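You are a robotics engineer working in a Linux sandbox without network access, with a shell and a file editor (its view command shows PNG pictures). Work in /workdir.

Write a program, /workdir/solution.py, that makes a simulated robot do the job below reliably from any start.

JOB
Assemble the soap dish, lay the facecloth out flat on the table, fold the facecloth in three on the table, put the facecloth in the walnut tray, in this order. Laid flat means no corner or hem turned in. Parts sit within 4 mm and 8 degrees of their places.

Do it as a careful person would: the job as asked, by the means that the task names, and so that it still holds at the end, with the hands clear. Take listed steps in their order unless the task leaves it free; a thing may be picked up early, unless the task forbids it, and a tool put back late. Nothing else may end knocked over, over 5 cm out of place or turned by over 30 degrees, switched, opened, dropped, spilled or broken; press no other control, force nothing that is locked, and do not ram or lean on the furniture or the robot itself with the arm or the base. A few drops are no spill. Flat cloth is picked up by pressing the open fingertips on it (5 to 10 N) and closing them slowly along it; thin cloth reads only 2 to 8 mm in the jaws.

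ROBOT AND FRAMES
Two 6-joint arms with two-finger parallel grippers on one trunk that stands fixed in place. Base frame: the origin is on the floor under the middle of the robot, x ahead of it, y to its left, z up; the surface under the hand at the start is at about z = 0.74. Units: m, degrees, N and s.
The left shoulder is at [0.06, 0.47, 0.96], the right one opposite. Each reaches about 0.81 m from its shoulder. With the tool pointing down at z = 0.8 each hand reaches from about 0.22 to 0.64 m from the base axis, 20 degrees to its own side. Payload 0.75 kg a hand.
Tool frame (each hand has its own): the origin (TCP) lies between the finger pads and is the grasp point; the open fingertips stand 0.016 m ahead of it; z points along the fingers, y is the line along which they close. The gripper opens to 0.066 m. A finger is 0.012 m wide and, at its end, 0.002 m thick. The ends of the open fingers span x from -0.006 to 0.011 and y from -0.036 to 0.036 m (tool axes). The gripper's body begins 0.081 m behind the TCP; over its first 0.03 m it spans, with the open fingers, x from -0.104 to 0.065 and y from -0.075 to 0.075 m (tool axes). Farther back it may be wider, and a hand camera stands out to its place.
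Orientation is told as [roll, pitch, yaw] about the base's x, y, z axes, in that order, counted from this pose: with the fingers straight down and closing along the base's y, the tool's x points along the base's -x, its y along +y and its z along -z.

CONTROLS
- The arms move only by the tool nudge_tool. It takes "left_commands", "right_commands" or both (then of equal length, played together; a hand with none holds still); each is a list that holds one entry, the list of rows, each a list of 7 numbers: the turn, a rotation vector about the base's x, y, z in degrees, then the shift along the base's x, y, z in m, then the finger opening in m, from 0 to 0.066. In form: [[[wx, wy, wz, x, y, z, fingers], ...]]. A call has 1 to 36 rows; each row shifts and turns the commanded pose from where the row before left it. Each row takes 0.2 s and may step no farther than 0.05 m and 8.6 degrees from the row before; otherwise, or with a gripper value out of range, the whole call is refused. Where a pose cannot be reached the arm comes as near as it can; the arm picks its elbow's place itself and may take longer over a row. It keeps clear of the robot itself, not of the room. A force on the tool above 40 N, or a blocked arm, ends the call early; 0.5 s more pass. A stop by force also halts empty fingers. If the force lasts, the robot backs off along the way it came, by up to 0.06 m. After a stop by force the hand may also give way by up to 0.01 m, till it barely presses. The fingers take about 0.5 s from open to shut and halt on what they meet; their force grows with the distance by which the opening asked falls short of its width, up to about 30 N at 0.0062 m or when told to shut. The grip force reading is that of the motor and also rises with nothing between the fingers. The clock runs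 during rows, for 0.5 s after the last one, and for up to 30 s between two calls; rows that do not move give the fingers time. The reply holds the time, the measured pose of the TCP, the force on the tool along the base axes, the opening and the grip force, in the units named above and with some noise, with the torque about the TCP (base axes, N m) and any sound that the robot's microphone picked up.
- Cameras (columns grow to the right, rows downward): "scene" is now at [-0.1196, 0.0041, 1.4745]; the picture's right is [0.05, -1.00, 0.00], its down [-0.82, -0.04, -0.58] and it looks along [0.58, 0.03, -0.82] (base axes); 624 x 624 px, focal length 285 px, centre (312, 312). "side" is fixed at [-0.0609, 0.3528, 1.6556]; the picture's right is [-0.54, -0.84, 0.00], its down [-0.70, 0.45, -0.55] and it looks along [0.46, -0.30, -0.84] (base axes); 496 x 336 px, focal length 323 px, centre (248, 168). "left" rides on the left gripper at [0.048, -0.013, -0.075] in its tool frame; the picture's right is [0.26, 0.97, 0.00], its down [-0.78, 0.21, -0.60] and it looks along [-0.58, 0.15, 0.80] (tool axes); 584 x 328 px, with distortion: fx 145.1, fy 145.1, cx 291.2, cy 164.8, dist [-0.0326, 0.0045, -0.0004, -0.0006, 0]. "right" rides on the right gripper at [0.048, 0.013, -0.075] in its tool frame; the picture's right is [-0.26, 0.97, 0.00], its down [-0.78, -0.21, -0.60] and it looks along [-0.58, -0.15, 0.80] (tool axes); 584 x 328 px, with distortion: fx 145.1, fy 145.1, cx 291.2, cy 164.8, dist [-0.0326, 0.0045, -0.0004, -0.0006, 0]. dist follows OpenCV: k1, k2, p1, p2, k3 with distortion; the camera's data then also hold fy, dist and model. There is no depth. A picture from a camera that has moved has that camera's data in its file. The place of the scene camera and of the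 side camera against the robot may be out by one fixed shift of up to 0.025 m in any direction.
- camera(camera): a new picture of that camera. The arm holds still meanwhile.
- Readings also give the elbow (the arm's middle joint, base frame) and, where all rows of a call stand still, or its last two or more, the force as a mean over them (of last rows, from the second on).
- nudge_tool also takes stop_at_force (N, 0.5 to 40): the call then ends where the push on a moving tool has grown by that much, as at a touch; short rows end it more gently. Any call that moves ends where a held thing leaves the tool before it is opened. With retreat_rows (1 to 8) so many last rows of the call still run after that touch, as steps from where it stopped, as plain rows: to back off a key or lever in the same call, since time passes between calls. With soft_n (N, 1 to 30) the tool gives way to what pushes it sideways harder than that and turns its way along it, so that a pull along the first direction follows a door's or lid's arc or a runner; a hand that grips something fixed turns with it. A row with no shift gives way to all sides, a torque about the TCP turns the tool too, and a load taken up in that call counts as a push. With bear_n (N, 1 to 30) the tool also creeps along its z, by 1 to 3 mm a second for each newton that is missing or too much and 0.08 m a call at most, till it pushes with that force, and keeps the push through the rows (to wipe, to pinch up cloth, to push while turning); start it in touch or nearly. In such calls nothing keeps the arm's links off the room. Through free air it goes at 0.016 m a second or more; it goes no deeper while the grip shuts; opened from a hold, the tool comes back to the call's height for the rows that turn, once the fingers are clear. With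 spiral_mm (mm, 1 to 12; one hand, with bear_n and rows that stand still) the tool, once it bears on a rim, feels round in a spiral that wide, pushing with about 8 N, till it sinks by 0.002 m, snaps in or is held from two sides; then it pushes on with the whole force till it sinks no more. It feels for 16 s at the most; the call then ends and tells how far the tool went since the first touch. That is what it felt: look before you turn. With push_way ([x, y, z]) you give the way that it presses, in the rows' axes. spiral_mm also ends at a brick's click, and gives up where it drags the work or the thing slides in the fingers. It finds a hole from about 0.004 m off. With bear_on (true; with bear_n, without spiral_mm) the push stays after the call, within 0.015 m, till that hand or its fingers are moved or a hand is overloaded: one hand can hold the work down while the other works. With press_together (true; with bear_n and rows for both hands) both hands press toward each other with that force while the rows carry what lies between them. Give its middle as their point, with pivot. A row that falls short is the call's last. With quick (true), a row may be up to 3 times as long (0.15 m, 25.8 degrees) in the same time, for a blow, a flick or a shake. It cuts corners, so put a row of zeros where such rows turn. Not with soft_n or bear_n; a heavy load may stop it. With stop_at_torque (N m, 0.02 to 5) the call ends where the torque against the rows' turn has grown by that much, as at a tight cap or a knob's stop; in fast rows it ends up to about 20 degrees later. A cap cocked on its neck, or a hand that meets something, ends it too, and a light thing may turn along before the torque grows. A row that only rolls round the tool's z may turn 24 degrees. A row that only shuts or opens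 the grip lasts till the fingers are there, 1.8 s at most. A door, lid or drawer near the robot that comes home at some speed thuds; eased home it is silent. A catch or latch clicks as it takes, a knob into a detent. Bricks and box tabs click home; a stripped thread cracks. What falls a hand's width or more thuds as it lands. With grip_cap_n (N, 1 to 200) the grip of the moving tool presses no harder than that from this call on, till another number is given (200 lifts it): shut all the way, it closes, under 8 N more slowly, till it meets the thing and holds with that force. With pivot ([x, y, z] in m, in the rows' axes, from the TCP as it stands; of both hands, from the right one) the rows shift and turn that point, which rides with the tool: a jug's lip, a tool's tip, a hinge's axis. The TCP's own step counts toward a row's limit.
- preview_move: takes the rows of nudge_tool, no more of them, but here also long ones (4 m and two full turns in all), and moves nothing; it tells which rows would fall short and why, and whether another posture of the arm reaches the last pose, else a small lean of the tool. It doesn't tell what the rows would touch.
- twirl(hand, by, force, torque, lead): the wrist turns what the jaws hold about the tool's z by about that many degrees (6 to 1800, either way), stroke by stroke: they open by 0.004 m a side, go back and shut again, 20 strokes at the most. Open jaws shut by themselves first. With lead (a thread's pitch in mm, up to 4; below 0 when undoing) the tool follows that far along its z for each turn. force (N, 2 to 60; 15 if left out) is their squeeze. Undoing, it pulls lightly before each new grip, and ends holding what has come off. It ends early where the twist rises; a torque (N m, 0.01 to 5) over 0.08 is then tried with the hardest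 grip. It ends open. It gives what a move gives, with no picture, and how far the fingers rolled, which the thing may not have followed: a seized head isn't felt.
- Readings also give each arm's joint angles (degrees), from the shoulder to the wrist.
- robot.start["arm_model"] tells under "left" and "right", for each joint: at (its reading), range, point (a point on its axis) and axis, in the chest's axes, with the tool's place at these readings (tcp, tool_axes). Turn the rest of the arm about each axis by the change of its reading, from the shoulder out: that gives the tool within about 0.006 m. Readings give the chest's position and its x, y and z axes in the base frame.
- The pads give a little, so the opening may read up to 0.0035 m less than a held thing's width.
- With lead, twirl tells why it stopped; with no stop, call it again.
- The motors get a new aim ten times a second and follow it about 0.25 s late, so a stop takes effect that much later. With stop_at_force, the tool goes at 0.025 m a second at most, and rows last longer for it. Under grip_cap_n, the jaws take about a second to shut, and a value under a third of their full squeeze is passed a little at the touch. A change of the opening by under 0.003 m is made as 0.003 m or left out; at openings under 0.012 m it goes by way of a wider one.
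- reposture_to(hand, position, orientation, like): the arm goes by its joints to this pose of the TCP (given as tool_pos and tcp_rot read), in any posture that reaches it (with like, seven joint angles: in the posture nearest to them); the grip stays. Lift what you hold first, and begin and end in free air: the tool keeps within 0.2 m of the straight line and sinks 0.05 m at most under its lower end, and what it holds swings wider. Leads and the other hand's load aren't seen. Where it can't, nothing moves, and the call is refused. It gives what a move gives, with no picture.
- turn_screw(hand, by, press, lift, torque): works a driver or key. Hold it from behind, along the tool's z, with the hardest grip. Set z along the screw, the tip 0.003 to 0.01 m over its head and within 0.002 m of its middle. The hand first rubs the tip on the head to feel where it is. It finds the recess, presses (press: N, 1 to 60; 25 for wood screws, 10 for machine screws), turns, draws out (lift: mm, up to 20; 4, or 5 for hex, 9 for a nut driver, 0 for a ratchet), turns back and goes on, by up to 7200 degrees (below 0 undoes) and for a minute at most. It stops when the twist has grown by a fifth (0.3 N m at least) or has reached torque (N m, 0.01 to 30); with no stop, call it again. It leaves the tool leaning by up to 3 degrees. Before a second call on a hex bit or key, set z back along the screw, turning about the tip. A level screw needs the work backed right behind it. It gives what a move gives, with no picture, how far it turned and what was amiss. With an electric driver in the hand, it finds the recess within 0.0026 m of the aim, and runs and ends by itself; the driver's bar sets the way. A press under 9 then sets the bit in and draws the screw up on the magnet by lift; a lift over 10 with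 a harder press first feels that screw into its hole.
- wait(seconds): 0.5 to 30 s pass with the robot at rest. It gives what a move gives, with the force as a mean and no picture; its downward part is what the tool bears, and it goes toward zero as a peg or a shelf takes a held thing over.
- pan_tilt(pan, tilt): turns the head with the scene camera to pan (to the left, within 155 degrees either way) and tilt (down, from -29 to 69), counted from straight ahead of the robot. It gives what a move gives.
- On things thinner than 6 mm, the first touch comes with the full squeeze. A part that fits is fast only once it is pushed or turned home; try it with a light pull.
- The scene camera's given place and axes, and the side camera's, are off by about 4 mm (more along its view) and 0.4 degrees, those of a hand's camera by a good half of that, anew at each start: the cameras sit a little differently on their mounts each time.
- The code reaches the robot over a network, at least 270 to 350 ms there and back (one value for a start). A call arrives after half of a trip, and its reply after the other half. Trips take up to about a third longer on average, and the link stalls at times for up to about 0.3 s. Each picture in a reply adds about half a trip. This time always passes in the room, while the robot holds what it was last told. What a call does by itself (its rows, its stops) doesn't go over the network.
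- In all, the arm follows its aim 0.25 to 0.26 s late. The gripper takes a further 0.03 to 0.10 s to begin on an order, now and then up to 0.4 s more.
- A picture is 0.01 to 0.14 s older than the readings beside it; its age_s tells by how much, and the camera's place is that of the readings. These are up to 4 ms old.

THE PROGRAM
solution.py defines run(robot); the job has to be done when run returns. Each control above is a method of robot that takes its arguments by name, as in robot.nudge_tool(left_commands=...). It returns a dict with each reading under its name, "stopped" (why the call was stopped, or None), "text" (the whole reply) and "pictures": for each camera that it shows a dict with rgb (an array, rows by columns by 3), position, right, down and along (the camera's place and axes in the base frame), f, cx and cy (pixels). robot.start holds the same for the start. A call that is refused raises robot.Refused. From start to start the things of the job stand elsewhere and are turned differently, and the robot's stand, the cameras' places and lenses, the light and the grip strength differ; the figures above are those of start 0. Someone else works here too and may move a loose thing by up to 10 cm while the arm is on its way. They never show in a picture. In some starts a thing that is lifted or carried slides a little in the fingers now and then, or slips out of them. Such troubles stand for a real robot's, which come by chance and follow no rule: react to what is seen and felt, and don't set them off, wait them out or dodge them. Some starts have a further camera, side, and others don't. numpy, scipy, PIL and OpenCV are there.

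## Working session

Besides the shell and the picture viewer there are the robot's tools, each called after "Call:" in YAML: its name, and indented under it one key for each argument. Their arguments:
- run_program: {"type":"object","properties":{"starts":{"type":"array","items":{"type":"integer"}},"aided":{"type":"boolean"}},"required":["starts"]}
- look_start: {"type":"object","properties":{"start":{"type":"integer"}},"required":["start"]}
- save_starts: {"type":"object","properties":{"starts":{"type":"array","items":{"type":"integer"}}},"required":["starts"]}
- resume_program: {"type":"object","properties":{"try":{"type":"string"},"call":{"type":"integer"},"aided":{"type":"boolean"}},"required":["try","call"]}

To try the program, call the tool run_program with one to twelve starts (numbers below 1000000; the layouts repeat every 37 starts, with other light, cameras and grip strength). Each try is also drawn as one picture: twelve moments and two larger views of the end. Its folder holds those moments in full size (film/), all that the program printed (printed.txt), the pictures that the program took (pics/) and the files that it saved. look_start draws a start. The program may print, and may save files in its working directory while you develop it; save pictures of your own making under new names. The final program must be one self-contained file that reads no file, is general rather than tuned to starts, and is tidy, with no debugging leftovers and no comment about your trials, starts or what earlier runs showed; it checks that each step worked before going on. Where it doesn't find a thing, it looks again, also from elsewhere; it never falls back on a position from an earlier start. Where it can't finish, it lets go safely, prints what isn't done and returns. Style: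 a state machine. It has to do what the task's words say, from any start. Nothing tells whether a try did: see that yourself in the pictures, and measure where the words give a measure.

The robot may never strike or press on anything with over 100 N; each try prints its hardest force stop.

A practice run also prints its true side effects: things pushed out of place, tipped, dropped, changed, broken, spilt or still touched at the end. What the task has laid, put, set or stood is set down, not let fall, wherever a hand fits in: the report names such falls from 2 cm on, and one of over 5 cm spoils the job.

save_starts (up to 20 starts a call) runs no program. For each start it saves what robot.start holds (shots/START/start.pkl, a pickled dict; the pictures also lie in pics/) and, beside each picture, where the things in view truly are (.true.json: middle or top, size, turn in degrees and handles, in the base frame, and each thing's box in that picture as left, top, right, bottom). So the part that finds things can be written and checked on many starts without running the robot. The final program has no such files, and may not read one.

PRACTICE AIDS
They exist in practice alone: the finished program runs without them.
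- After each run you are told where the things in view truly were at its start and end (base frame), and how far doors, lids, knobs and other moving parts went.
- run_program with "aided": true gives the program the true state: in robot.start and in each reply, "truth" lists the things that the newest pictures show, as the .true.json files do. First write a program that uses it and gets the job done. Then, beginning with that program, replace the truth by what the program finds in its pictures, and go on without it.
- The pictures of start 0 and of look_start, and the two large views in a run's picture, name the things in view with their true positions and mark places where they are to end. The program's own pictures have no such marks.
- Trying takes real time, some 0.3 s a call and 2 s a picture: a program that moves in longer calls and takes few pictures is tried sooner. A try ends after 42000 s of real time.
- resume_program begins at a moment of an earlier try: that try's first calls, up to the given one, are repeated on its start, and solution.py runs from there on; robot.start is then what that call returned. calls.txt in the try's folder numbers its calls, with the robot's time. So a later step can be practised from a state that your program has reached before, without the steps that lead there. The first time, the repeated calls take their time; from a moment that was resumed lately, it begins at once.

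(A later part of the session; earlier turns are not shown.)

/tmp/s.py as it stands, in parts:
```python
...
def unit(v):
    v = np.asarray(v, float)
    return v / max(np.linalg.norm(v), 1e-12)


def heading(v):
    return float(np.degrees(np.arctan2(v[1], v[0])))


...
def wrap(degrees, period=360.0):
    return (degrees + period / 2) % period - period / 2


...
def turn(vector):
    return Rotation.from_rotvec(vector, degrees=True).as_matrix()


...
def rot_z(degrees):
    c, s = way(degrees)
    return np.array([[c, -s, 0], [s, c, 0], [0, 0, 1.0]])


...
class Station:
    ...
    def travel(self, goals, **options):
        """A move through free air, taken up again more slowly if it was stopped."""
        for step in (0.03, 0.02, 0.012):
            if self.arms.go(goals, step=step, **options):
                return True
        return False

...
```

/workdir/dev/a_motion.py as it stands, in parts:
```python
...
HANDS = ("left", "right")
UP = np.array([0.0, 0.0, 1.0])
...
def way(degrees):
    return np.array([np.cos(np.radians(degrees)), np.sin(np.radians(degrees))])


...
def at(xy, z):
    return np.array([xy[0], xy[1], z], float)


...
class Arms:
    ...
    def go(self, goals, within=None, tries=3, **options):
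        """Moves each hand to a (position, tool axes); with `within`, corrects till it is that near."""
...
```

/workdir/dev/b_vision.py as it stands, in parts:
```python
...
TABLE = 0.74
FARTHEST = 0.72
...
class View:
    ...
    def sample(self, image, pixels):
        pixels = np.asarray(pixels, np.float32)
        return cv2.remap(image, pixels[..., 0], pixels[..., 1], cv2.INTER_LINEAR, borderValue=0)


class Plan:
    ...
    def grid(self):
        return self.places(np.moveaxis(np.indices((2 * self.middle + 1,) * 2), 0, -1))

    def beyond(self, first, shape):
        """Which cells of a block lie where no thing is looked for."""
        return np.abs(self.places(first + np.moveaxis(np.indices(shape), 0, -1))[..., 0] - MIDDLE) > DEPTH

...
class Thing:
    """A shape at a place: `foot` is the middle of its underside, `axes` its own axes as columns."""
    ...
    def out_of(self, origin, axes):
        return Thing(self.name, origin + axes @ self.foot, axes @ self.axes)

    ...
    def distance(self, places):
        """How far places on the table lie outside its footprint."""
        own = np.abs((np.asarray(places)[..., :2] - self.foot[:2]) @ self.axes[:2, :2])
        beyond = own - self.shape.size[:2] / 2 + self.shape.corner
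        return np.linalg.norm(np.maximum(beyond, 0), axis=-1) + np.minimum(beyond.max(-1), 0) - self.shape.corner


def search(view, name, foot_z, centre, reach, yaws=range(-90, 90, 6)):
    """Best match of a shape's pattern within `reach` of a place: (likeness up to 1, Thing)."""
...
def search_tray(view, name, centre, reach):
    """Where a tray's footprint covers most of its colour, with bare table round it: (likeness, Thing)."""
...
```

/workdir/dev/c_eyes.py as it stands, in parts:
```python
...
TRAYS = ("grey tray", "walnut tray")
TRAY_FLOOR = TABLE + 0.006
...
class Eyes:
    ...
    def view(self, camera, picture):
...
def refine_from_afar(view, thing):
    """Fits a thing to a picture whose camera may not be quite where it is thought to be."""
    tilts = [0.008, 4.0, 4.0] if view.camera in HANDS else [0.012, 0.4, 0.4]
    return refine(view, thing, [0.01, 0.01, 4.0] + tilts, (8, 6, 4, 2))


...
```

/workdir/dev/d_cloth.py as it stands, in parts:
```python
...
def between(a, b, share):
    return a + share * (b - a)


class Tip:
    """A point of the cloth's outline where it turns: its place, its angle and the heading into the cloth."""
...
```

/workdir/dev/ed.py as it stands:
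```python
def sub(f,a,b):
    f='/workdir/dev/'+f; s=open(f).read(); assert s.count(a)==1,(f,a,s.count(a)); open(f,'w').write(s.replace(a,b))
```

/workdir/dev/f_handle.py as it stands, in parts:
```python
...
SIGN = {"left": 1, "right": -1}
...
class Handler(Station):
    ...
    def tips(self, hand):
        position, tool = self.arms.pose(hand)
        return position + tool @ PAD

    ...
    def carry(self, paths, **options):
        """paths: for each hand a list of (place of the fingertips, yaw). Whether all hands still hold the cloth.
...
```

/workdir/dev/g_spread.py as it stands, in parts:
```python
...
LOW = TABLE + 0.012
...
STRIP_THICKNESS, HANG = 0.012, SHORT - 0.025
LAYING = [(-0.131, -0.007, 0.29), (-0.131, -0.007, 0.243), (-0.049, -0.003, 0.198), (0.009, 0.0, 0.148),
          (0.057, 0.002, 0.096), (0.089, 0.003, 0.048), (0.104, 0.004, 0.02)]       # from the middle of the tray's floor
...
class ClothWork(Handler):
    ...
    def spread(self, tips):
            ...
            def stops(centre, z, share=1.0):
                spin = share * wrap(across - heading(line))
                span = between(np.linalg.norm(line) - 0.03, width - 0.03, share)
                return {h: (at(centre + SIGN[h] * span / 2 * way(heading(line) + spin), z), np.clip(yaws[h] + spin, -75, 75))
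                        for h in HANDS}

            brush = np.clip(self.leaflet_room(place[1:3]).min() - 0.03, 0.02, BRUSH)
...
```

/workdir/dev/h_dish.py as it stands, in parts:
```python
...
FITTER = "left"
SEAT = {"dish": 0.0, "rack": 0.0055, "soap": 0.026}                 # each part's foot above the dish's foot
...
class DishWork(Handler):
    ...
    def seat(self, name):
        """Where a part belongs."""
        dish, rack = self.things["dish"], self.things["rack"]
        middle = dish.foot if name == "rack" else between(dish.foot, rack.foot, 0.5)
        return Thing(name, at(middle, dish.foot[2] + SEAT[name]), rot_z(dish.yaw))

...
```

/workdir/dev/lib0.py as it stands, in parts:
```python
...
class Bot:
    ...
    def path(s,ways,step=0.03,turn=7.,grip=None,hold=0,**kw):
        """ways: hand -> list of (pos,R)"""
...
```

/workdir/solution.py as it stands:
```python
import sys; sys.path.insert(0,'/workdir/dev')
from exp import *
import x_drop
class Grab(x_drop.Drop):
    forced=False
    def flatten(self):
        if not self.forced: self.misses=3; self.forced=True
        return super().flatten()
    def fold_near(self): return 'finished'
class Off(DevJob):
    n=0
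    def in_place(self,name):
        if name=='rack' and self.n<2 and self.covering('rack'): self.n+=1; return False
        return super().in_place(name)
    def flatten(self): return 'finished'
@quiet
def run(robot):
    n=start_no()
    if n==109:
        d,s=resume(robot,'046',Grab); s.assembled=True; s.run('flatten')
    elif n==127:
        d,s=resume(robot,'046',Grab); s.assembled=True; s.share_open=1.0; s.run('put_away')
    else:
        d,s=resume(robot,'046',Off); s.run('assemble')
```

```bash
cd /workdir; sed -n 1290,1712p /tmp/s.py
```

```text
                start, yaw = self.tips(hand)[:2], yaw_of(self.arms.tool(hand))
                end = goal + INSET * unit(other - goal) - FLOP * unit(goal - tip.place)
                paths[hand] = [(at(between(start, end, part), floor + z), yaw)
                               for part, z in ((0.1, 0.035), (0.5, 0.08), (0.8, 0.04), (1.0, 0.012))]
            self.carry({h: path[:-1] for h, path in paths.items()}, step=0.02)
            self.carry({h: path[-1:] for h, path in paths.items()}, step=0.012)
        self.let_go(HANDS)

    def stow(self, ends):
        """Takes the folded cloth by one end, lets it hang and lays it along the walnut tray, the same side up.

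        If the tray leaves the fingers no room, it draws the cloth away from it instead. False if it can do neither."""
        tips = sorted((Tip(head, 180, heading(tail - head), thickness=STRIP_THICKNESS) for head, tail in (ends, ends[::-1])),
                      key=lambda tip: abs(wrap(tip.inward - 135)))
        near_tray = self.things["walnut tray"].distance(between(*ends, 0.5)) < 0.05
        for head in tips if near_tray else tips[:1]:
            if self.pinch_pose("right", head)[1] is not None:
                if self.pinch({"right": head}) and self.has_all_layers():
                    self.slipped = not self.lift_and_lay(head)
                self.let_go(["right"])
                return True
        if near_tray or self.pinch_pose("left", tips[1])[1] is None:
            return False
        if self.pinch({"left": tips[1]}):
            start, yaw = self.tips("left")[:2], yaw_of(self.arms.tool("left"))
            self.carry({"left": [(at(start - run * way(tips[1].inward), LOW + 0.005), yaw) for run in (0.005, 0.04)]}, step=0.01)
        self.let_go(["left"])
        return True

    def has_all_layers(self):
        """Whether the right hand's grip is as thick as the folded cloth; after each thin one it asks for less."""
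        enough = self.arms.width("right") > 0.008 - 0.0012 * self.thin_grips
        self.thin_grips += not enough
        return enough

    def lift_and_lay(self, head):
        start, yaw = self.tips("right"), yaw_of(self.arms.tool("right"))
        above = start[:2] + 0.75 * HANG * way(head.inward)
        rise = [(at(start, TABLE + 0.05), yaw), (at(above, TABLE + 0.9 * HANG), yaw), (at(above, TABLE + HANG + 0.06), yaw)]
        return self.carry({"right": rise}, step=0.02) and self.lay_in_tray(yaw - head.inward)

    def lay_in_tray(self, skew):
        """skew: the yaw of the hand less the heading in which the strip lay from it."""
        for _ in range(3):
            tray, yaw = self.things["walnut tray"], yaw_of(self.arms.tool("right"))
            over, *down = [(at(tray.foot, TRAY_FLOOR) + rot_z(tray.yaw) @ stop, wrap(tray.yaw + 180 + skew)) for stop in LAYING]
            halfway = (between(self.tips("right"), over[0], 0.5), between(yaw, over[1], 0.5))
            if not self.carry({"right": [halfway, over]}, step=0.02, twist=5.0):
                return False
            if not self.track(self.eyes.look("scene"), "walnut tray"):
                break
        return self.carry({"right": down}, step=0.015)


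# ---------------------------------------------------------------- the soap dish

FITTER = "left"
SEAT = {"dish": 0.0, "rack": 0.0055, "soap": 0.026}                 # each part's foot above the dish's foot
GRIP_DEPTHS = {"rack": (0.009, 0.007, 0.005), "soap": (0.015, 0.012, 0.009)}
LYING_FLAT = (0.006, 0.006, 5.0, 0.001, 0.4, 0.4)
LYING_ANYHOW = (0.006, 0.006, 5.0, 0.005, 6.0, 6.0)
ROUND_THE_RACK = (0.0003, 0.0006, 0.6)
AS_GRIPPED = (0.004, 0.002, 2.0, 0.002, 0.1, 0.1)
SLID = [(0, 0, 0), (0, 0, 0, -0.005), (0, 0, 0, 0, 0, 10), (0, 0, 0, 0, 0, -10), (0.008, 0, 0), (-0.008, 0, 0)]
NEARBY = [(0, 0, 0), (0.005, 0, 0), (-0.005, 0, 0), (0, 0.005, 0), (0, -0.005, 0)]
TIPPED = [(0, 0, 0), (0, 0.003, 0, 0.006, 13, 0), (0, -0.003, 0, 0.006, -13, 0), (0, 0, 0, 0.006, 0, 7), (0, 0, 0, 0.006, 0, -7)]


def match(view, guess, spread, spans=(8, 6, 4, 2)):
    """Fits a part to a hand's picture: (how well its visible outline is met, Thing)."""
    share, thing, _ = refine(view, guess, spread, spans)
    return min(share / max(view.in_sight(thing), 0.25), 1.0), thing


class DishWork(Handler):
    """Finds the parts of the soap dish from close above and sets one on the other."""

    def covering(self, name):
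        """The later parts that lie on this one."""
        later = PARTS[PARTS.index(name) + 1:]
        return [self.things[n] for n in later if self.things[name].distance(self.things[n].foot) < 0.01]

    def level_under(self, part):
        """The height at which a part would lie flat where it is."""
        dish = self.things["dish"]
        if part.name != "dish" and dish.distance(part.foot) < -0.015:
            return dish.foot[2] + SEAT[part.name]
        return TRAY_FLOOR if self.things["grey tray"].distance(part.foot) < 0 else TABLE

    def rack_is_in(self):
        """Whether the rack lies level at the height that it has only between the walls of the dish."""
        dish, rack = self.things["dish"], self.things["rack"]
        return dish.distance(rack.foot) < -0.015 and rack.tilt < 2.5 and abs(rack.foot[2] - dish.foot[2] - SEAT["rack"]) < 0.0045

    def dish_round_rack(self, view):
        """The dish, slid along the rack that sits in it to where both ends of its rim show as white bands."""
        rack, size = self.things["rack"].level(self.things["dish"].foot[2]), SHAPES["dish"].size
        shifts = np.linspace(-0.009, 0.009, 37)
        bands = 0.0
        for end in (size[0] / 2 - 0.002) * np.array([1, -1]):
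            rim = np.stack(np.broadcast_arrays(end + shifts[:, None], np.linspace(-0.02, 0.02, 21), size[2]), -1)
            blue = np.log(12 + view.sample(view.rgb, view.pixels(rack.foot + rim @ rack.axes.T))[..., 2].mean(1))
            bands = bands + np.maximum(blue[6:-6] - np.maximum(blue[:-12], blue[12:]), 0)
        return Thing("dish", rack.foot + shifts[6 + np.argmax(bands)] * rack.axes[:, 0], rack.axes)

    def recognise(self, view, name):
        """The part as a hand's picture shows it, or None."""
        known = self.things[name]
        bare = view.without(*self.covering(name))
        if name == "dish" and self.rack_is_in():
            quality, part = match(bare, self.dish_round_rack(view), ROUND_THE_RACK, (2, 2))
            if quality > 0.3:
                return part.level(known.foot[2])
        quality, part = match(bare, known.level(self.level_under(known)), LYING_FLAT)
        if quality < 0.9:
            guesses = [known, search(view, name, known.foot[2], known.foot, 0.12)[1]]
            guesses += [Thing(name, upper.foot, upper.axes) for upper in self.covering(name)[:1]]
            guesses = [guess.level(self.level_under(guess)) for guess in guesses]
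            fits = [match(bare, guess.moved(by), LYING_FLAT) for guess in guesses for by in NEARBY]
            loose = [match(bare, guess.moved(by), LYING_ANYHOW) for guess in guesses for by in TIPPED]
            quality, part = max(fits + [(q - 0.12, t) for q, t in loose], key=lambda f: f[0])
        return part if quality > 0.55 else None

    def examine(self, name):
        """Looks from close above at a part and at what lies on it; whether all of that was recognised."""
        for _ in range(3):
            known, pile = self.things[name], [self.things[name]] + self.covering(name)
            height = max(max(part.top[2] for part in pile) + 0.035, TABLE + 0.065)
            self.travel({FITTER: tips_at(FITTER, at(known.foot, height), known.yaw)}, jaw=OPEN, settle=True)
            view = self.eyes.look(FITTER)
            for part in pile[::-1]:
                found = self.recognise(view, part.name)
                if found is None:
                    return False
                self.things[part.name] = found
            if np.linalg.norm(found.foot - known.foot) < 0.015 and abs(wrap(found.yaw - known.yaw, 180)) < 12:
                return True
        return False

    def locate(self, name):
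        """Examines a part, and looks for it from farther off if it isn't where it was; whether it was found."""
        pile = [self.things[name]] + self.covering(name)
        for camera, pose in ((FITTER, viewpoint(FITTER, pile[0].foot, 0.28, 0, 12)), ("scene", ASIDE[FITTER])):
            if self.examine(name):
                return True
            self.travel({FITTER: pose})
            view = self.eyes.look(camera)
            self.track(view, "grey tray")
            for count in range(len(pile), 0, -1):
                top = pile[count - 1]
                found = find(view, top.name, top.foot, 0.2, self.level_under(top), 0.72 if count == len(pile) else 1.0)
                if found:
                    self.things.update({p.name: Thing(p.name, at(found.foot, p.foot[2]), found.axes) for p in pile[:count]})
        return self.examine(name)

    def seat(self, name):
        """Where a part belongs."""
        dish, rack = self.things["dish"], self.things["rack"]
        middle = dish.foot if name == "rack" else between(dish.foot, rack.foot, 0.5)
        return Thing(name, at(middle, dish.foot[2] + SEAT[name]), rot_z(dish.yaw))

    def seated(self, name, within):
        """Whether a part sits in its place, so near to the middle of each part under it."""
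        part, seat = self.things[name], self.seat(name)
        if name == "rack":
            return self.rack_is_in() and np.linalg.norm((part.foot - seat.foot)[:2]) < within
        off = max(np.linalg.norm((part.foot - self.things[under].foot)[:2]) for under in ("rack", "dish"))
        return off < within and part.tilt < 3 and abs(wrap(part.yaw - seat.yaw, 180)) < 5

    def grip_pose(self, name):
        """The fingers across a part, as deep and as near its middle as its neighbours leave room for."""
        part = self.things[name]
        tool = part.axes @ pointing(wrap(heading(part.axes[:, 0]) - part.yaw))
        if not reachable(FITTER, part.top, tool):
            tool = reaching(FITTER, part.top, part.yaw)
        poses = [(part.top + part.axes @ [along, 0, -depth] - tool @ PAD, tool)
                 for along in (0, 0.008, -0.008, 0.016, -0.016) for depth in GRIP_DEPTHS[name]]
        return next((pose for pose in poses if self.fits(*pose, OPEN, {name, "grey tray"}, 0.001)), poses[2])

    def take(self, name):
        """Grips a part that has just been examined; whether it is in the fingers."""
        position, tool = self.grip_pose(name)
        self.arms.go({FITTER: (position - 0.016 * tool[:, 2], tool)}, step=0.012, settle=True)
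        found = self.recognise(self.eyes.look(FITTER).without(*self.covering(name)), name)
        if found is None or np.linalg.norm(found.foot - self.things[name].foot) > 0.005:
            return False
        self.things[name] = found
        self.arms.go({FITTER: self.grip_pose(name)}, step=0.008, ease=2, settle=True)
        self.arms.jaws([FITTER], 0.0, 2)
        self.in_hand = found.within(*self.arms.pose(FITTER))
        return self.grips(name)

    def grips(self, name):
        return abs(self.arms.width(FITTER) + 0.002 - SHAPES[name].size[1]) < 0.005

    def bring(self, goal, step=0.01, ease=3):
        """Moves the part in the hand to a pose and sees how it is held; the picture, or None if the part is lost."""
        held = self.in_hand
        tool = goal.axes @ rot_z(wrap(heading(held.axes[:, 0]) + 180 - held.yaw)) @ held.axes.T
        if not reachable(FITTER, goal.foot - tool @ held.foot, tool):
            tool = reaching(FITTER, goal.foot - tool @ held.foot, yaw_of(tool))
        self.arms.go({FITTER: (goal.foot - tool @ held.foot, tool)}, step=step, twist=3.0, ease=ease, settle=True, free=ease == 1)
        pose = self.arms.pose(FITTER)
        part = self.things[held.name] = held.out_of(*pose)
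        if not self.grips(held.name):
            self.things[held.name] = part.level(self.level_under(part))
            return None
        view = self.eyes.look(FITTER)
        slid = [match(view, part.moved(by), LYING_ANYHOW) for by in SLID]
        quality, part = max([match(view, part, AS_GRIPPED)] + [(q - 0.08, t) for q, t in slid], key=lambda f: f[0])
        if quality > 0.55:
            self.things[held.name], self.in_hand = part, part.within(*pose)
        return view

    def way_in(self, name):
        """The poses by which a part comes down into its seat.

        The rack goes in with one side low, slides till that side meets the wall of the dish, and is then levelled."""
        seat = self.seat(name)
        rim = self.things["dish"].top[2] - seat.foot[2]
        tips = self.tips(FITTER)[2] - self.things[name].foot[2]
        stages = {"rack": [(0.004, rim + 0.016, 10), (0.004, rim + 0.009, 10), (0.004, rim, 10),
                           (-0.002, rim - 0.001, 10), (-0.002, max(rim + 0.002 - tips, 0.0), 0)],
                  "soap": [(0, up, 0) for up in (0.015, 0.009, 0.004, 0.0)]}[name]
        return [Thing(name, [0, aside, up], turn([roll, 0, 0])).out_of(seat.foot, seat.axes) for aside, up, roll in stages]

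    def dish_stays(self, view, name):
        """Whether the dish is still under the part in the hand, as far as a picture can tell."""
        view = view.without(*{self.things[name], *self.covering("dish")})
        dish = self.things["dish"]
        share, found, _ = refine(view, dish, LYING_FLAT)
        return view.in_sight(dish) < 0.1 or share > 0.3 * view.in_sight(dish)

    def lower(self, name):
        """Brings the part in the hand down into its seat, anew if it ends beside it; False if the dish has gone."""
        for attempt in range(3):
            for stage, goal in enumerate(self.way_in(name)):
                view = self.bring(goal) if stage else self.bring(goal, 0.015, 1)
                if view is None:
                    return True
                if stage == 1 and not self.dish_stays(view, name):
                    return False
            off = (self.things[name].foot - goal.foot) @ goal.axes
            if np.linalg.norm(off[:2] * [1, name == "soap"]) < 0.0017 + 0.0004 * attempt:
                break
        return True

    def move_over(self, goal, height):
        """Lifts the part in the hand to a height and lowers it from there to a pose."""
        lifted = [Thing(part.name, at(part.foot, height), part.axes) for part in (self.things[goal.name], goal)]
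        return all(self.bring(stop, 0.012, 1) for stop in lifted + [goal.moved([0, 0, 0, 0.002])])

    def release(self):
        self.arms.jaws([FITTER], OPEN, 3)
        position, tool = self.arms.pose(FITTER)
        self.arms.go({FITTER: (position + 0.035 * UP, tool)}, step=0.012)

    def put(self, name):
        """Takes a part that has just been examined and sets it in its seat, or back if the dish has been moved."""
        if self.take(name):
            origin, height = self.things[name], self.way_in(name)[0].foot[2]
            if self.bring(Thing(name, at(origin.foot, height), origin.axes), 0.012, 1) and not self.lower(name):
                self.move_over(origin, height)
        self.release()

    def take_off_soap(self):
        """Lays the soap, just examined, on the end of the grey tray that is farther from the dish."""
        if self.take("soap"):
            soap, tray = self.things["soap"], self.things["grey tray"]
            spot = max((tray.foot + y * tray.axes[:, 1] for y in (0.1, -0.1)), key=self.things["dish"].distance)
            self.move_over(Thing("soap", at(spot, TRAY_FLOOR), rot_z(soap.yaw)), soap.foot[2] + 0.02)
        self.release()


# ---------------------------------------------------------------- the job as a state machine

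STEPS = ("assemble the soap dish", "lay the facecloth flat", "fold it in three", "put it in the walnut tray")
CORNER_HANDS = ("left", "left", "right", "right")


def measures(corners, lengths, widths):
    """Whether a rectangle's left and right side lie in one range, and its far and near side in another."""
    return bool(corners) and all(low < side < high for side, (low, high) in zip(sides(corners), (lengths, widths) * 2))


class Job(DishWork, ClothWork):
    """Each state looks whether the step before it worked, acts on what it sees and names the next state."""
    MOST_VISITS = {"explore": 6, "assemble": 18, "flatten": 25, "fold_near": 8, "fold_far": 12, "put_away": 10, "check": 10}

    def __init__(self, robot):
        super().__init__(robot)
        self.visits = dict.fromkeys(self.MOST_VISITS, 0)
        self.assembled = self.hung = False
        self.cloth_steps = 0
        self.puts = dict.fromkeys(PARTS, 0)
        self.nearly_flat = 0
        self.corners = None
        self.share_open = 0.0
        self.doubtful = np.zeros((1, 2))        # corners by which the cloth is better not lifted next

    def left_to_do(self):
        return STEPS[:not self.assembled] + STEPS[1 + self.cloth_steps:]

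    def run(self, state="explore"):
        while state != "finished":
            self.visits[state] += 1
            if self.visits[state] > self.MOST_VISITS[state]:
                raise GiveUp("too many attempts to " + state.replace("_", " "))
            try:
                state = getattr(self, state)()
            except (self.arms.robot.Refused, ValueError, cv2.error) as trouble:
                print("Beginning the step anew after:", trouble)
                self.free_hands()

    def free_hands(self):
        """Sets down whatever a hand still holds and takes both hands away."""
        for hand in HANDS:
            if self.arms.jaw[hand] == 0 and self.holds(hand):
                position, tool = self.arms.pose(hand)
                self.arms.go({hand: (at(position, LOW + FINGERTIP), tool)}, step=0.012, free=False, stop_at_force=12)
        self.let_go(HANDS, OPEN)
        self.travel(ASIDE)

    def explore(self):
        return "assemble" if self.survey() else "explore"

    def in_place(self, name):
        """Whether a part sits well enough: at first better than asked, to allow for the error of seeing it."""
        settled = self.assembled or self.covering(name)
        return self.seated(name, 0.004 if settled else 0.003 + 0.0003 * min(self.puts[name] // 2, 3))

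    def assemble(self):
        if not self.locate("dish"):
            return "explore"
        for name in ("rack", "soap"):
            if not (self.in_place(name) or self.locate(name)):
                return "explore"
            if not self.in_place(name):
                self.assembled = False
                if self.covering(name):
                    self.take_off_soap()
                else:
                    self.puts[name] += 1
                    self.put(name)
                return "assemble"
        self.assembled = True
        self.travel(ASIDE)
        return "finished" if self.cloth_steps == 3 else "flatten"

    def lies_flat(self, outline):
        """Whether the cloth, hung out and laid down, lies flat within reach; each near miss asks a little less."""
        if not (self.hung and self.corners and self.room(outline.points).min() > 0
                and all(self.pinch_pose(hand, tip)[0] < 4 for hand, tip in zip(CORNER_HANDS, self.corners))):
            return False
        flaw = outline.flaw(self.corners)
        self.nearly_flat += flaw < 2.5
        return flaw < 1 + 0.25 * max(self.nearly_flat - 2, 0)

    def flatten(self):
        self.cloth_steps = 0
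        outline = self.look_at_cloth()
        if outline is None:
            return "flatten"
        self.corners = outline.rectangle(0)
        if self.lies_flat(outline):
            self.cloth_steps = 1
            return "fold_near"
        share = outline.area / (LONG * SHORT)
        cost, pair = self.best_pair(outline, self.doubtful)
        self.hung = cost < 5 and self.misses < 3
        if self.hung:
            self.doubtful = self.spread(pair)
        else:
            self.loosen(outline, hang=not self.misses and share < min(self.share_open + 0.05, 0.45))
        self.share_open = share
        return "flatten"

    def fold_near(self):
        near_left, far_left, far_right, near_right = self.corners
        self.fold((near_left, near_right), (far_left, far_right), 0.645, TABLE + 0.006)
        return "fold_far"

    def fold_far(self):
        outline = self.look_at_cloth()
        corners = outline and outline.rectangle(0)
        if not corners:
            return "flatten"
        near_left, far_left, far_right, near_right = corners
        if not measures(corners, (0.6 * LONG, 0.73 * LONG), (SHORT - 0.02, SHORT + 0.02)):
            self.doubtful = np.array([near_left.place, near_right.place])
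            return "flatten"
        self.fold((far_left, far_right), (near_left, near_right), 0.965, TABLE + 0.014)
        return "put_away"

    def put_away(self):
        outline = self.look_at_cloth(TABLE + STRIP_THICKNESS)
        if outline is None or not outline.folded_in_three():
            return "fold_far"
        self.cloth_steps = 2
        return "check" if self.stow(outline.strip()[0]) else "flatten"

    def check(self):
        outline = self.look_at_cloth(TRAY_FLOOR + STRIP_THICKNESS)
        if outline is None or not outline.folded_in_three(0.015):
            return "flatten"
        if self.things["walnut tray"].distance(outline.points).max() > 0.008:
            return "check" if self.stow(outline.strip()[0]) else "flatten"
        if self.slipped and self.visits["check"] < 4:
            return "flatten"
        self.cloth_steps = 3
        return "assemble"


def run(robot):
    job = Job(robot)
    try:
        job.run()
        print("The job is done.")
    except GiveUp as reason:
        job.free_hands()
        print("Stopped: %s. Not done: %s." % (reason, "; ".join(job.left_to_do())))
```

```bash
cd /workdir; awk 'length>120 {print FILENAME": "FNR": "$0}' dev/[a-i]_*.py | grep -v "# DEV"; cat dev/ed.py; cat dev/join.py
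```

```text
dev/b_vision.py: 215:                 for mirror in np.array([[1, 1, 1], [1, -1, 1]]) for start, end, outward, shares in lines for share in shares]
dev/b_vision.py: 300:             likeness = cv2.matchTemplate(image, pattern, cv2.TM_CCOEFF_NORMED) * np.minimum(spread / (0.6 * contrast), 1)
dev/b_vision.py: 319:     votes = (tray.astype(np.float32) - other) * (view.sample(view.clear, pixels) > 0.9) * (plan.grid()[..., 0] < FARTHEST)
dev/b_vision.py: 324:         likeness = cv2.matchTemplate(votes, np.float32(0.65 * inner / inner.sum() - 0.35 * ring / ring.sum()), cv2.TM_CCORR)
dev/c_eyes.py: 121:     likeness, thing = search_tray(view, name, centre, reach) if name in TRAYS else search(view, name, foot_z, centre, reach)
dev/d_cloth.py: 65:         """Its four sharpest tips, if it fills them: near left, far left, far right, near right, seen along a heading."""
dev/d_cloth.py: 135:     labels, count = ndimage.label((light > -0.15) & (yellow < -0.3) & (red > -0.7) & (np.abs(grid[..., 0] - 0.75) < 0.2))
dev/f_handle.py: 125:         if None in poses.values() or not self.travel({h: (p + 0.07 * UP, tool) for h, (p, tool) in poses.items()}, jaw=opening):
dev/g_spread.py: 10:           (0.057, 0.002, 0.096), (0.089, 0.003, 0.048), (0.104, 0.004, 0.02)]       # from the middle of the tray's floor
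dev/g_spread.py: 64:                     if self.things["grey tray"].distance(np.linspace(*path, 20)).min() < 0.12 and tip.place[1] > via[1] > corner[1]:
dev/g_spread.py: 134:             along, across, near = unit(place[1] - place[0]), heading(place[0] - place[3]), between(place[0], place[3], 0.5)
dev/g_spread.py: 144:                 return {h: (at(centre + SIGN[h] * span / 2 * way(heading(line) + spin), z), np.clip(yaws[h] + spin, -75, 75))
dev/g_spread.py: 150:             rise += [stops(between(middle, top, k), TABLE + between(0.06, hang + 0.04, k), k) for k in (0.33, 0.67, 1.0)]
dev/g_spread.py: 177:         tips = sorted((Tip(head, 180, heading(tail - head), thickness=STRIP_THICKNESS) for head, tail in (ends, ends[::-1])),
dev/g_spread.py: 190:             self.carry({"left": [(at(start - run * way(tips[1].inward), LOW + 0.005), yaw) for run in (0.005, 0.04)]}, step=0.01)
dev/g_spread.py: 203:         rise = [(at(start, TABLE + 0.05), yaw), (at(above, TABLE + 0.9 * HANG), yaw), (at(above, TABLE + HANG + 0.06), yaw)]
dev/g_spread.py: 210:             over, *down = [(at(tray.foot, TRAY_FLOOR) + rot_z(tray.yaw) @ stop, wrap(tray.yaw + 180 + skew)) for stop in LAYING]
dev/h_dish.py: 14: TIPPED = [(0, 0, 0), (0, 0.003, 0, 0.006, 13, 0), (0, -0.003, 0, 0.006, -13, 0), (0, 0, 0, 0.006, 0, 7), (0, 0, 0, 0.006, 0, -7)]
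dev/h_dish.py: 41:         return dish.distance(rack.foot) < -0.015 and rack.tilt < 2.5 and abs(rack.foot[2] - dish.foot[2] - SEAT["rack"]) < 0.0045
dev/h_dish.py: 105:                     self.things.update({p.name: Thing(p.name, at(found.foot, p.foot[2]), found.axes) for p in pile[:count]})
dev/h_dish.py: 155:         self.arms.go({FITTER: (goal.foot - tool @ held.foot, tool)}, step=step, twist=3.0, ease=ease, settle=True, free=ease == 1)
dev/h_dish.py: 180:         return [Thing(name, [0, aside, up], turn([roll, 0, 0])).out_of(seat.foot, seat.axes) for aside, up, roll in stages]
dev/i_job.py: 16:     MOST_VISITS = {"explore": 6, "assemble": 18, "flatten": 25, "fold_near": 8, "fold_far": 12, "put_away": 10, "check": 10}
def sub(f,a,b):
    f='/workdir/dev/'+f; s=open(f).read(); assert s.count(a)==1,(f,a,s.count(a)); open(f,'w').write(s.replace(a,b))
import glob,re,sys
out='''"""Assembles the soap dish, lays the facecloth flat, folds it in three and puts it in the walnut tray."""
'''
for f in sorted(glob.glob('/workdir/dev/[a-i]_*.py')):
    lines=[l for l in open(f).read().split('\n') if not l.endswith('# JOIN') and not l.endswith('# DEV')]
    out+='\n'.join(lines).strip('\n')+'\n\n\n'
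out=re.sub(r'\n{4,}','\n\n\n',out).rstrip('\n')+'\n'
open(sys.argv[1] if len(sys.argv)>1 else '/workdir/solution.py','w').write(out); compile(out,'s','exec'); print(len(out.split('\n')),'lines')
```

```bash
cd /workdir/dev; cat > /tmp/wrap.py <<'EOF'
import sys; sys.path.insert(0,'/workdir/dev')
from ed import sub
sub('b_vision.py','''                for mirror in np.array([[1, 1, 1], [1, -1, 1]]) for start, end, outward, shares in lines for share in shares]''',
'''                for mirror in np.array([[1, 1, 1], [1, -1, 1]])
                for start, end, outward, shares in lines for share in shares]''')
sub('b_vision.py','''            likeness = cv2.matchTemplate(image, pattern, cv2.TM_CCOEFF_NORMED) * np.minimum(spread / (0.6 * contrast), 1)
''','''            likeness = cv2.matchTemplate(image, pattern, cv2.TM_CCOEFF_NORMED)
            likeness *= np.minimum(spread / (0.6 * contrast), 1)
''')
sub('b_vision.py','''    votes = (tray.astype(np.float32) - other) * (view.sample(view.clear, pixels) > 0.9) * (plan.grid()[..., 0] < FARTHEST)
''','''    seen = (view.sample(view.clear, pixels) > 0.9) & (plan.grid()[..., 0] < FARTHEST)
    votes = (tray.astype(np.float32) - other) * seen
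''')
sub('b_vision.py','''        likeness = cv2.matchTemplate(votes, np.float32(0.65 * inner / inner.sum() - 0.35 * ring / ring.sum()), cv2.TM_CCORR)
        likeness -= plan.beyond(len(inner) // 2, likeness.shape)
''','''        pattern = np.float32(0.65 * inner / inner.sum() - 0.35 * ring / ring.sum())
        likeness = cv2.matchTemplate(votes, pattern, cv2.TM_CCORR)
        likeness -= plan.beyond(len(inner) // 2, likeness.shape)
''')
sub('c_eyes.py','''    likeness, thing = search_tray(view, name, centre, reach) if name in TRAYS else search(view, name, foot_z, centre, reach)
    if thing is None or name in TRAYS:
        return thing if likeness > 0.4 else None
    return thing if likeness + 0.5 * refine_from_afar(view, thing)[0] > sure else None''',
'''    if name in TRAYS:
        likeness, thing = search_tray(view, name, centre, reach)
        return thing if likeness > 0.4 else None
    likeness, thing = search(view, name, foot_z, centre, reach)
    return thing if thing and likeness + 0.5 * refine_from_afar(view, thing)[0] > sure else None''')
sub('d_cloth.py','''"""Its four sharpest tips, if it fills them: near left, far left, far right, near right, seen along a heading."""''',
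'''"""Its four sharpest tips, if it fills them: near left, far left, far right, near right along a heading."""''')
sub('d_cloth.py','''    labels, count = ndimage.label((light > -0.15) & (yellow < -0.3) & (red > -0.7) & (np.abs(grid[..., 0] - 0.75) < 0.2))
''','''    white = (light > -0.15) & (yellow < -0.3) & (red > -0.7)
    labels, count = ndimage.label(white & (np.abs(grid[..., 0] - 0.75) < 0.2))
''')
sub('f_handle.py','''        if None in poses.values() or not self.travel({h: (p + 0.07 * UP, tool) for h, (p, tool) in poses.items()}, jaw=opening):
            return False
''','''        if None in poses.values():
            return False
        if not self.travel({h: (p + 0.07 * UP, tool) for h, (p, tool) in poses.items()}, jaw=opening):
            return False
''')
sub('g_spread.py','''(0.104, 0.004, 0.02)]       # from the middle of the tray's floor''','''(0.104, 0.004, 0.02)]   # from the middle of the tray's floor''')
sub('g_spread.py','''                    if self.things["grey tray"].distance(np.linspace(*path, 20)).min() < 0.12 and tip.place[1] > via[1] > corner[1]:
''','''                    passes_tray = self.things["grey tray"].distance(np.linspace(*path, 20)).min() < 0.12
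                    if passes_tray and tip.place[1] > via[1] > corner[1]:
''')
sub('g_spread.py','''            along, across, near = unit(place[1] - place[0]), heading(place[0] - place[3]), between(place[0], place[3], 0.5)
''','''            along, across = unit(place[1] - place[0]), heading(place[0] - place[3])
            near = between(place[0], place[3], 0.5)
''')
sub('g_spread.py','''                span = between(np.linalg.norm(line) - 0.03, width - 0.03, share)
                return {h: (at(centre + SIGN[h] * span / 2 * way(heading(line) + spin), z), np.clip(yaws[h] + spin, -75, 75))
                        for h in HANDS}
''','''                half = between(np.linalg.norm(line) - 0.03, width - 0.03, share) / 2 * way(heading(line) + spin)
                return {h: (at(centre + SIGN[h] * half, z), np.clip(yaws[h] + spin, -75, 75)) for h in HANDS}
''')
sub('g_spread.py','''            rise += [stops(between(middle, top, k), TABLE + between(0.06, hang + 0.04, k), k) for k in (0.33, 0.67, 1.0)]
''','''            rise += [stops(between(middle, top, k), TABLE + between(0.06, hang + 0.04, k), k)
                     for k in (0.33, 0.67, 1.0)]
''')
sub('g_spread.py','''        tips = sorted((Tip(head, 180, heading(tail - head), thickness=STRIP_THICKNESS) for head, tail in (ends, ends[::-1])),
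                      key=lambda tip: abs(wrap(tip.inward - 135)))
''','''        tips = [Tip(head, 180, heading(tail - head), thickness=STRIP_THICKNESS) for head, tail in (ends, ends[::-1])]
        tips.sort(key=lambda tip: abs(wrap(tip.inward - 135)))
''')
sub('g_spread.py','''            self.carry({"left": [(at(start - run * way(tips[1].inward), LOW + 0.005), yaw) for run in (0.005, 0.04)]}, step=0.01)
''','''            away = [(at(start - run * way(tips[1].inward), LOW + 0.005), yaw) for run in (0.005, 0.04)]
            self.carry({"left": away}, step=0.01)
''')
sub('g_spread.py','''        rise = [(at(start, TABLE + 0.05), yaw), (at(above, TABLE + 0.9 * HANG), yaw), (at(above, TABLE + HANG + 0.06), yaw)]
''','''        rise = [(at(xy, TABLE + z), yaw) for xy, z in ((start, 0.05), (above, 0.9 * HANG), (above, HANG + 0.06))]
''')
sub('g_spread.py','''            over, *down = [(at(tray.foot, TRAY_FLOOR) + rot_z(tray.yaw) @ stop, wrap(tray.yaw + 180 + skew)) for stop in LAYING]
''','''            over, *down = [(at(tray.foot, TRAY_FLOOR) + rot_z(tray.yaw) @ stop, wrap(tray.yaw + 180 + skew))
                           for stop in LAYING]
''')
sub('h_dish.py','''TIPPED = [(0, 0, 0), (0, 0.003, 0, 0.006, 13, 0), (0, -0.003, 0, 0.006, -13, 0), (0, 0, 0, 0.006, 0, 7), (0, 0, 0, 0.006, 0, -7)]''',
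'''TIPPED = [(0, 0, 0), (0, 0.003, 0, 0.006, 13, 0), (0, -0.003, 0, 0.006, -13, 0),
          (0, 0, 0, 0.006, 0, 7), (0, 0, 0, 0.006, 0, -7)]''')
sub('h_dish.py','''        return dish.distance(rack.foot) < -0.015 and rack.tilt < 2.5 and abs(rack.foot[2] - dish.foot[2] - SEAT["rack"]) < 0.0045
''','''        too_high = rack.foot[2] - dish.foot[2] - SEAT["rack"]
        return dish.distance(rack.foot) < -0.015 and rack.tilt < 2.5 and abs(too_high) < 0.0045
''')
sub('h_dish.py','''                    self.things.update({p.name: Thing(p.name, at(found.foot, p.foot[2]), found.axes) for p in pile[:count]})
''','''                    for part in pile[:count]:
                        self.things[part.name] = Thing(part.name, at(found.foot, part.foot[2]), found.axes)
''')
sub('h_dish.py','''        self.arms.go({FITTER: (goal.foot - tool @ held.foot, tool)}, step=step, twist=3.0, ease=ease, settle=True, free=ease == 1)
''','''        position = goal.foot - tool @ held.foot
        self.arms.go({FITTER: (position, tool)}, step=step, twist=3.0, ease=ease, settle=True, free=ease == 1)
''')
sub('h_dish.py','''        return [Thing(name, [0, aside, up], turn([roll, 0, 0])).out_of(seat.foot, seat.axes) for aside, up, roll in stages]
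''','''        return [Thing(name, [0, aside, up], turn([roll, 0, 0])).out_of(seat.foot, seat.axes)
                for aside, up, roll in stages]
''')
sub('i_job.py','''    MOST_VISITS = {"explore": 6, "assemble": 18, "flatten": 25, "fold_near": 8, "fold_far": 12, "put_away": 10, "check": 10}
''','''    MOST_VISITS = {"explore": 6, "assemble": 18, "flatten": 25, "fold_near": 8, "fold_far": 12, "put_away": 10,
                   "check": 10}
''')
EOF
python3 /tmp/wrap.py; cd /workdir; python3 dev/join.py; awk 'length>120' solution.py; grep -n "print\|open(\|import\|truth\|DEV\|log(" solution.py
```

```text
1729 lines
2:import copy
3:import functools
5:import cv2
6:import numpy as np
7:from scipy import ndimage, spatial
8:from scipy.spatial.transform import Rotation
240:    return np.log(np.asarray(rgb, np.float32) + 12) @ MIX
368:        """Points of the footprint's straight sides and their outward normals."""
396:        _, red, yellow = np.moveaxis(np.log(colours) @ MIX - wood, -1, 0)
425:        return np.maximum(np.log(colours) @ MIX @ self.tell, -0.05)
496:        """How far places on the table lie outside its footprint."""
539:    """Where a tray's footprint covers most of its colour, with bare table round it: (likeness, Thing)."""
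1405:            blue = np.log(12 + view.sample(view.rgb, view.pixels(rack.foot + rim @ rack.axes.T))[..., 2].mean(1))
1619:                print("Beginning the step anew after:", trouble)
1725:        print("The job is done.")
1728:        print("Stopped: %s. Not done: %s." % (reason, "; ".join(job.left_to_do())))
```

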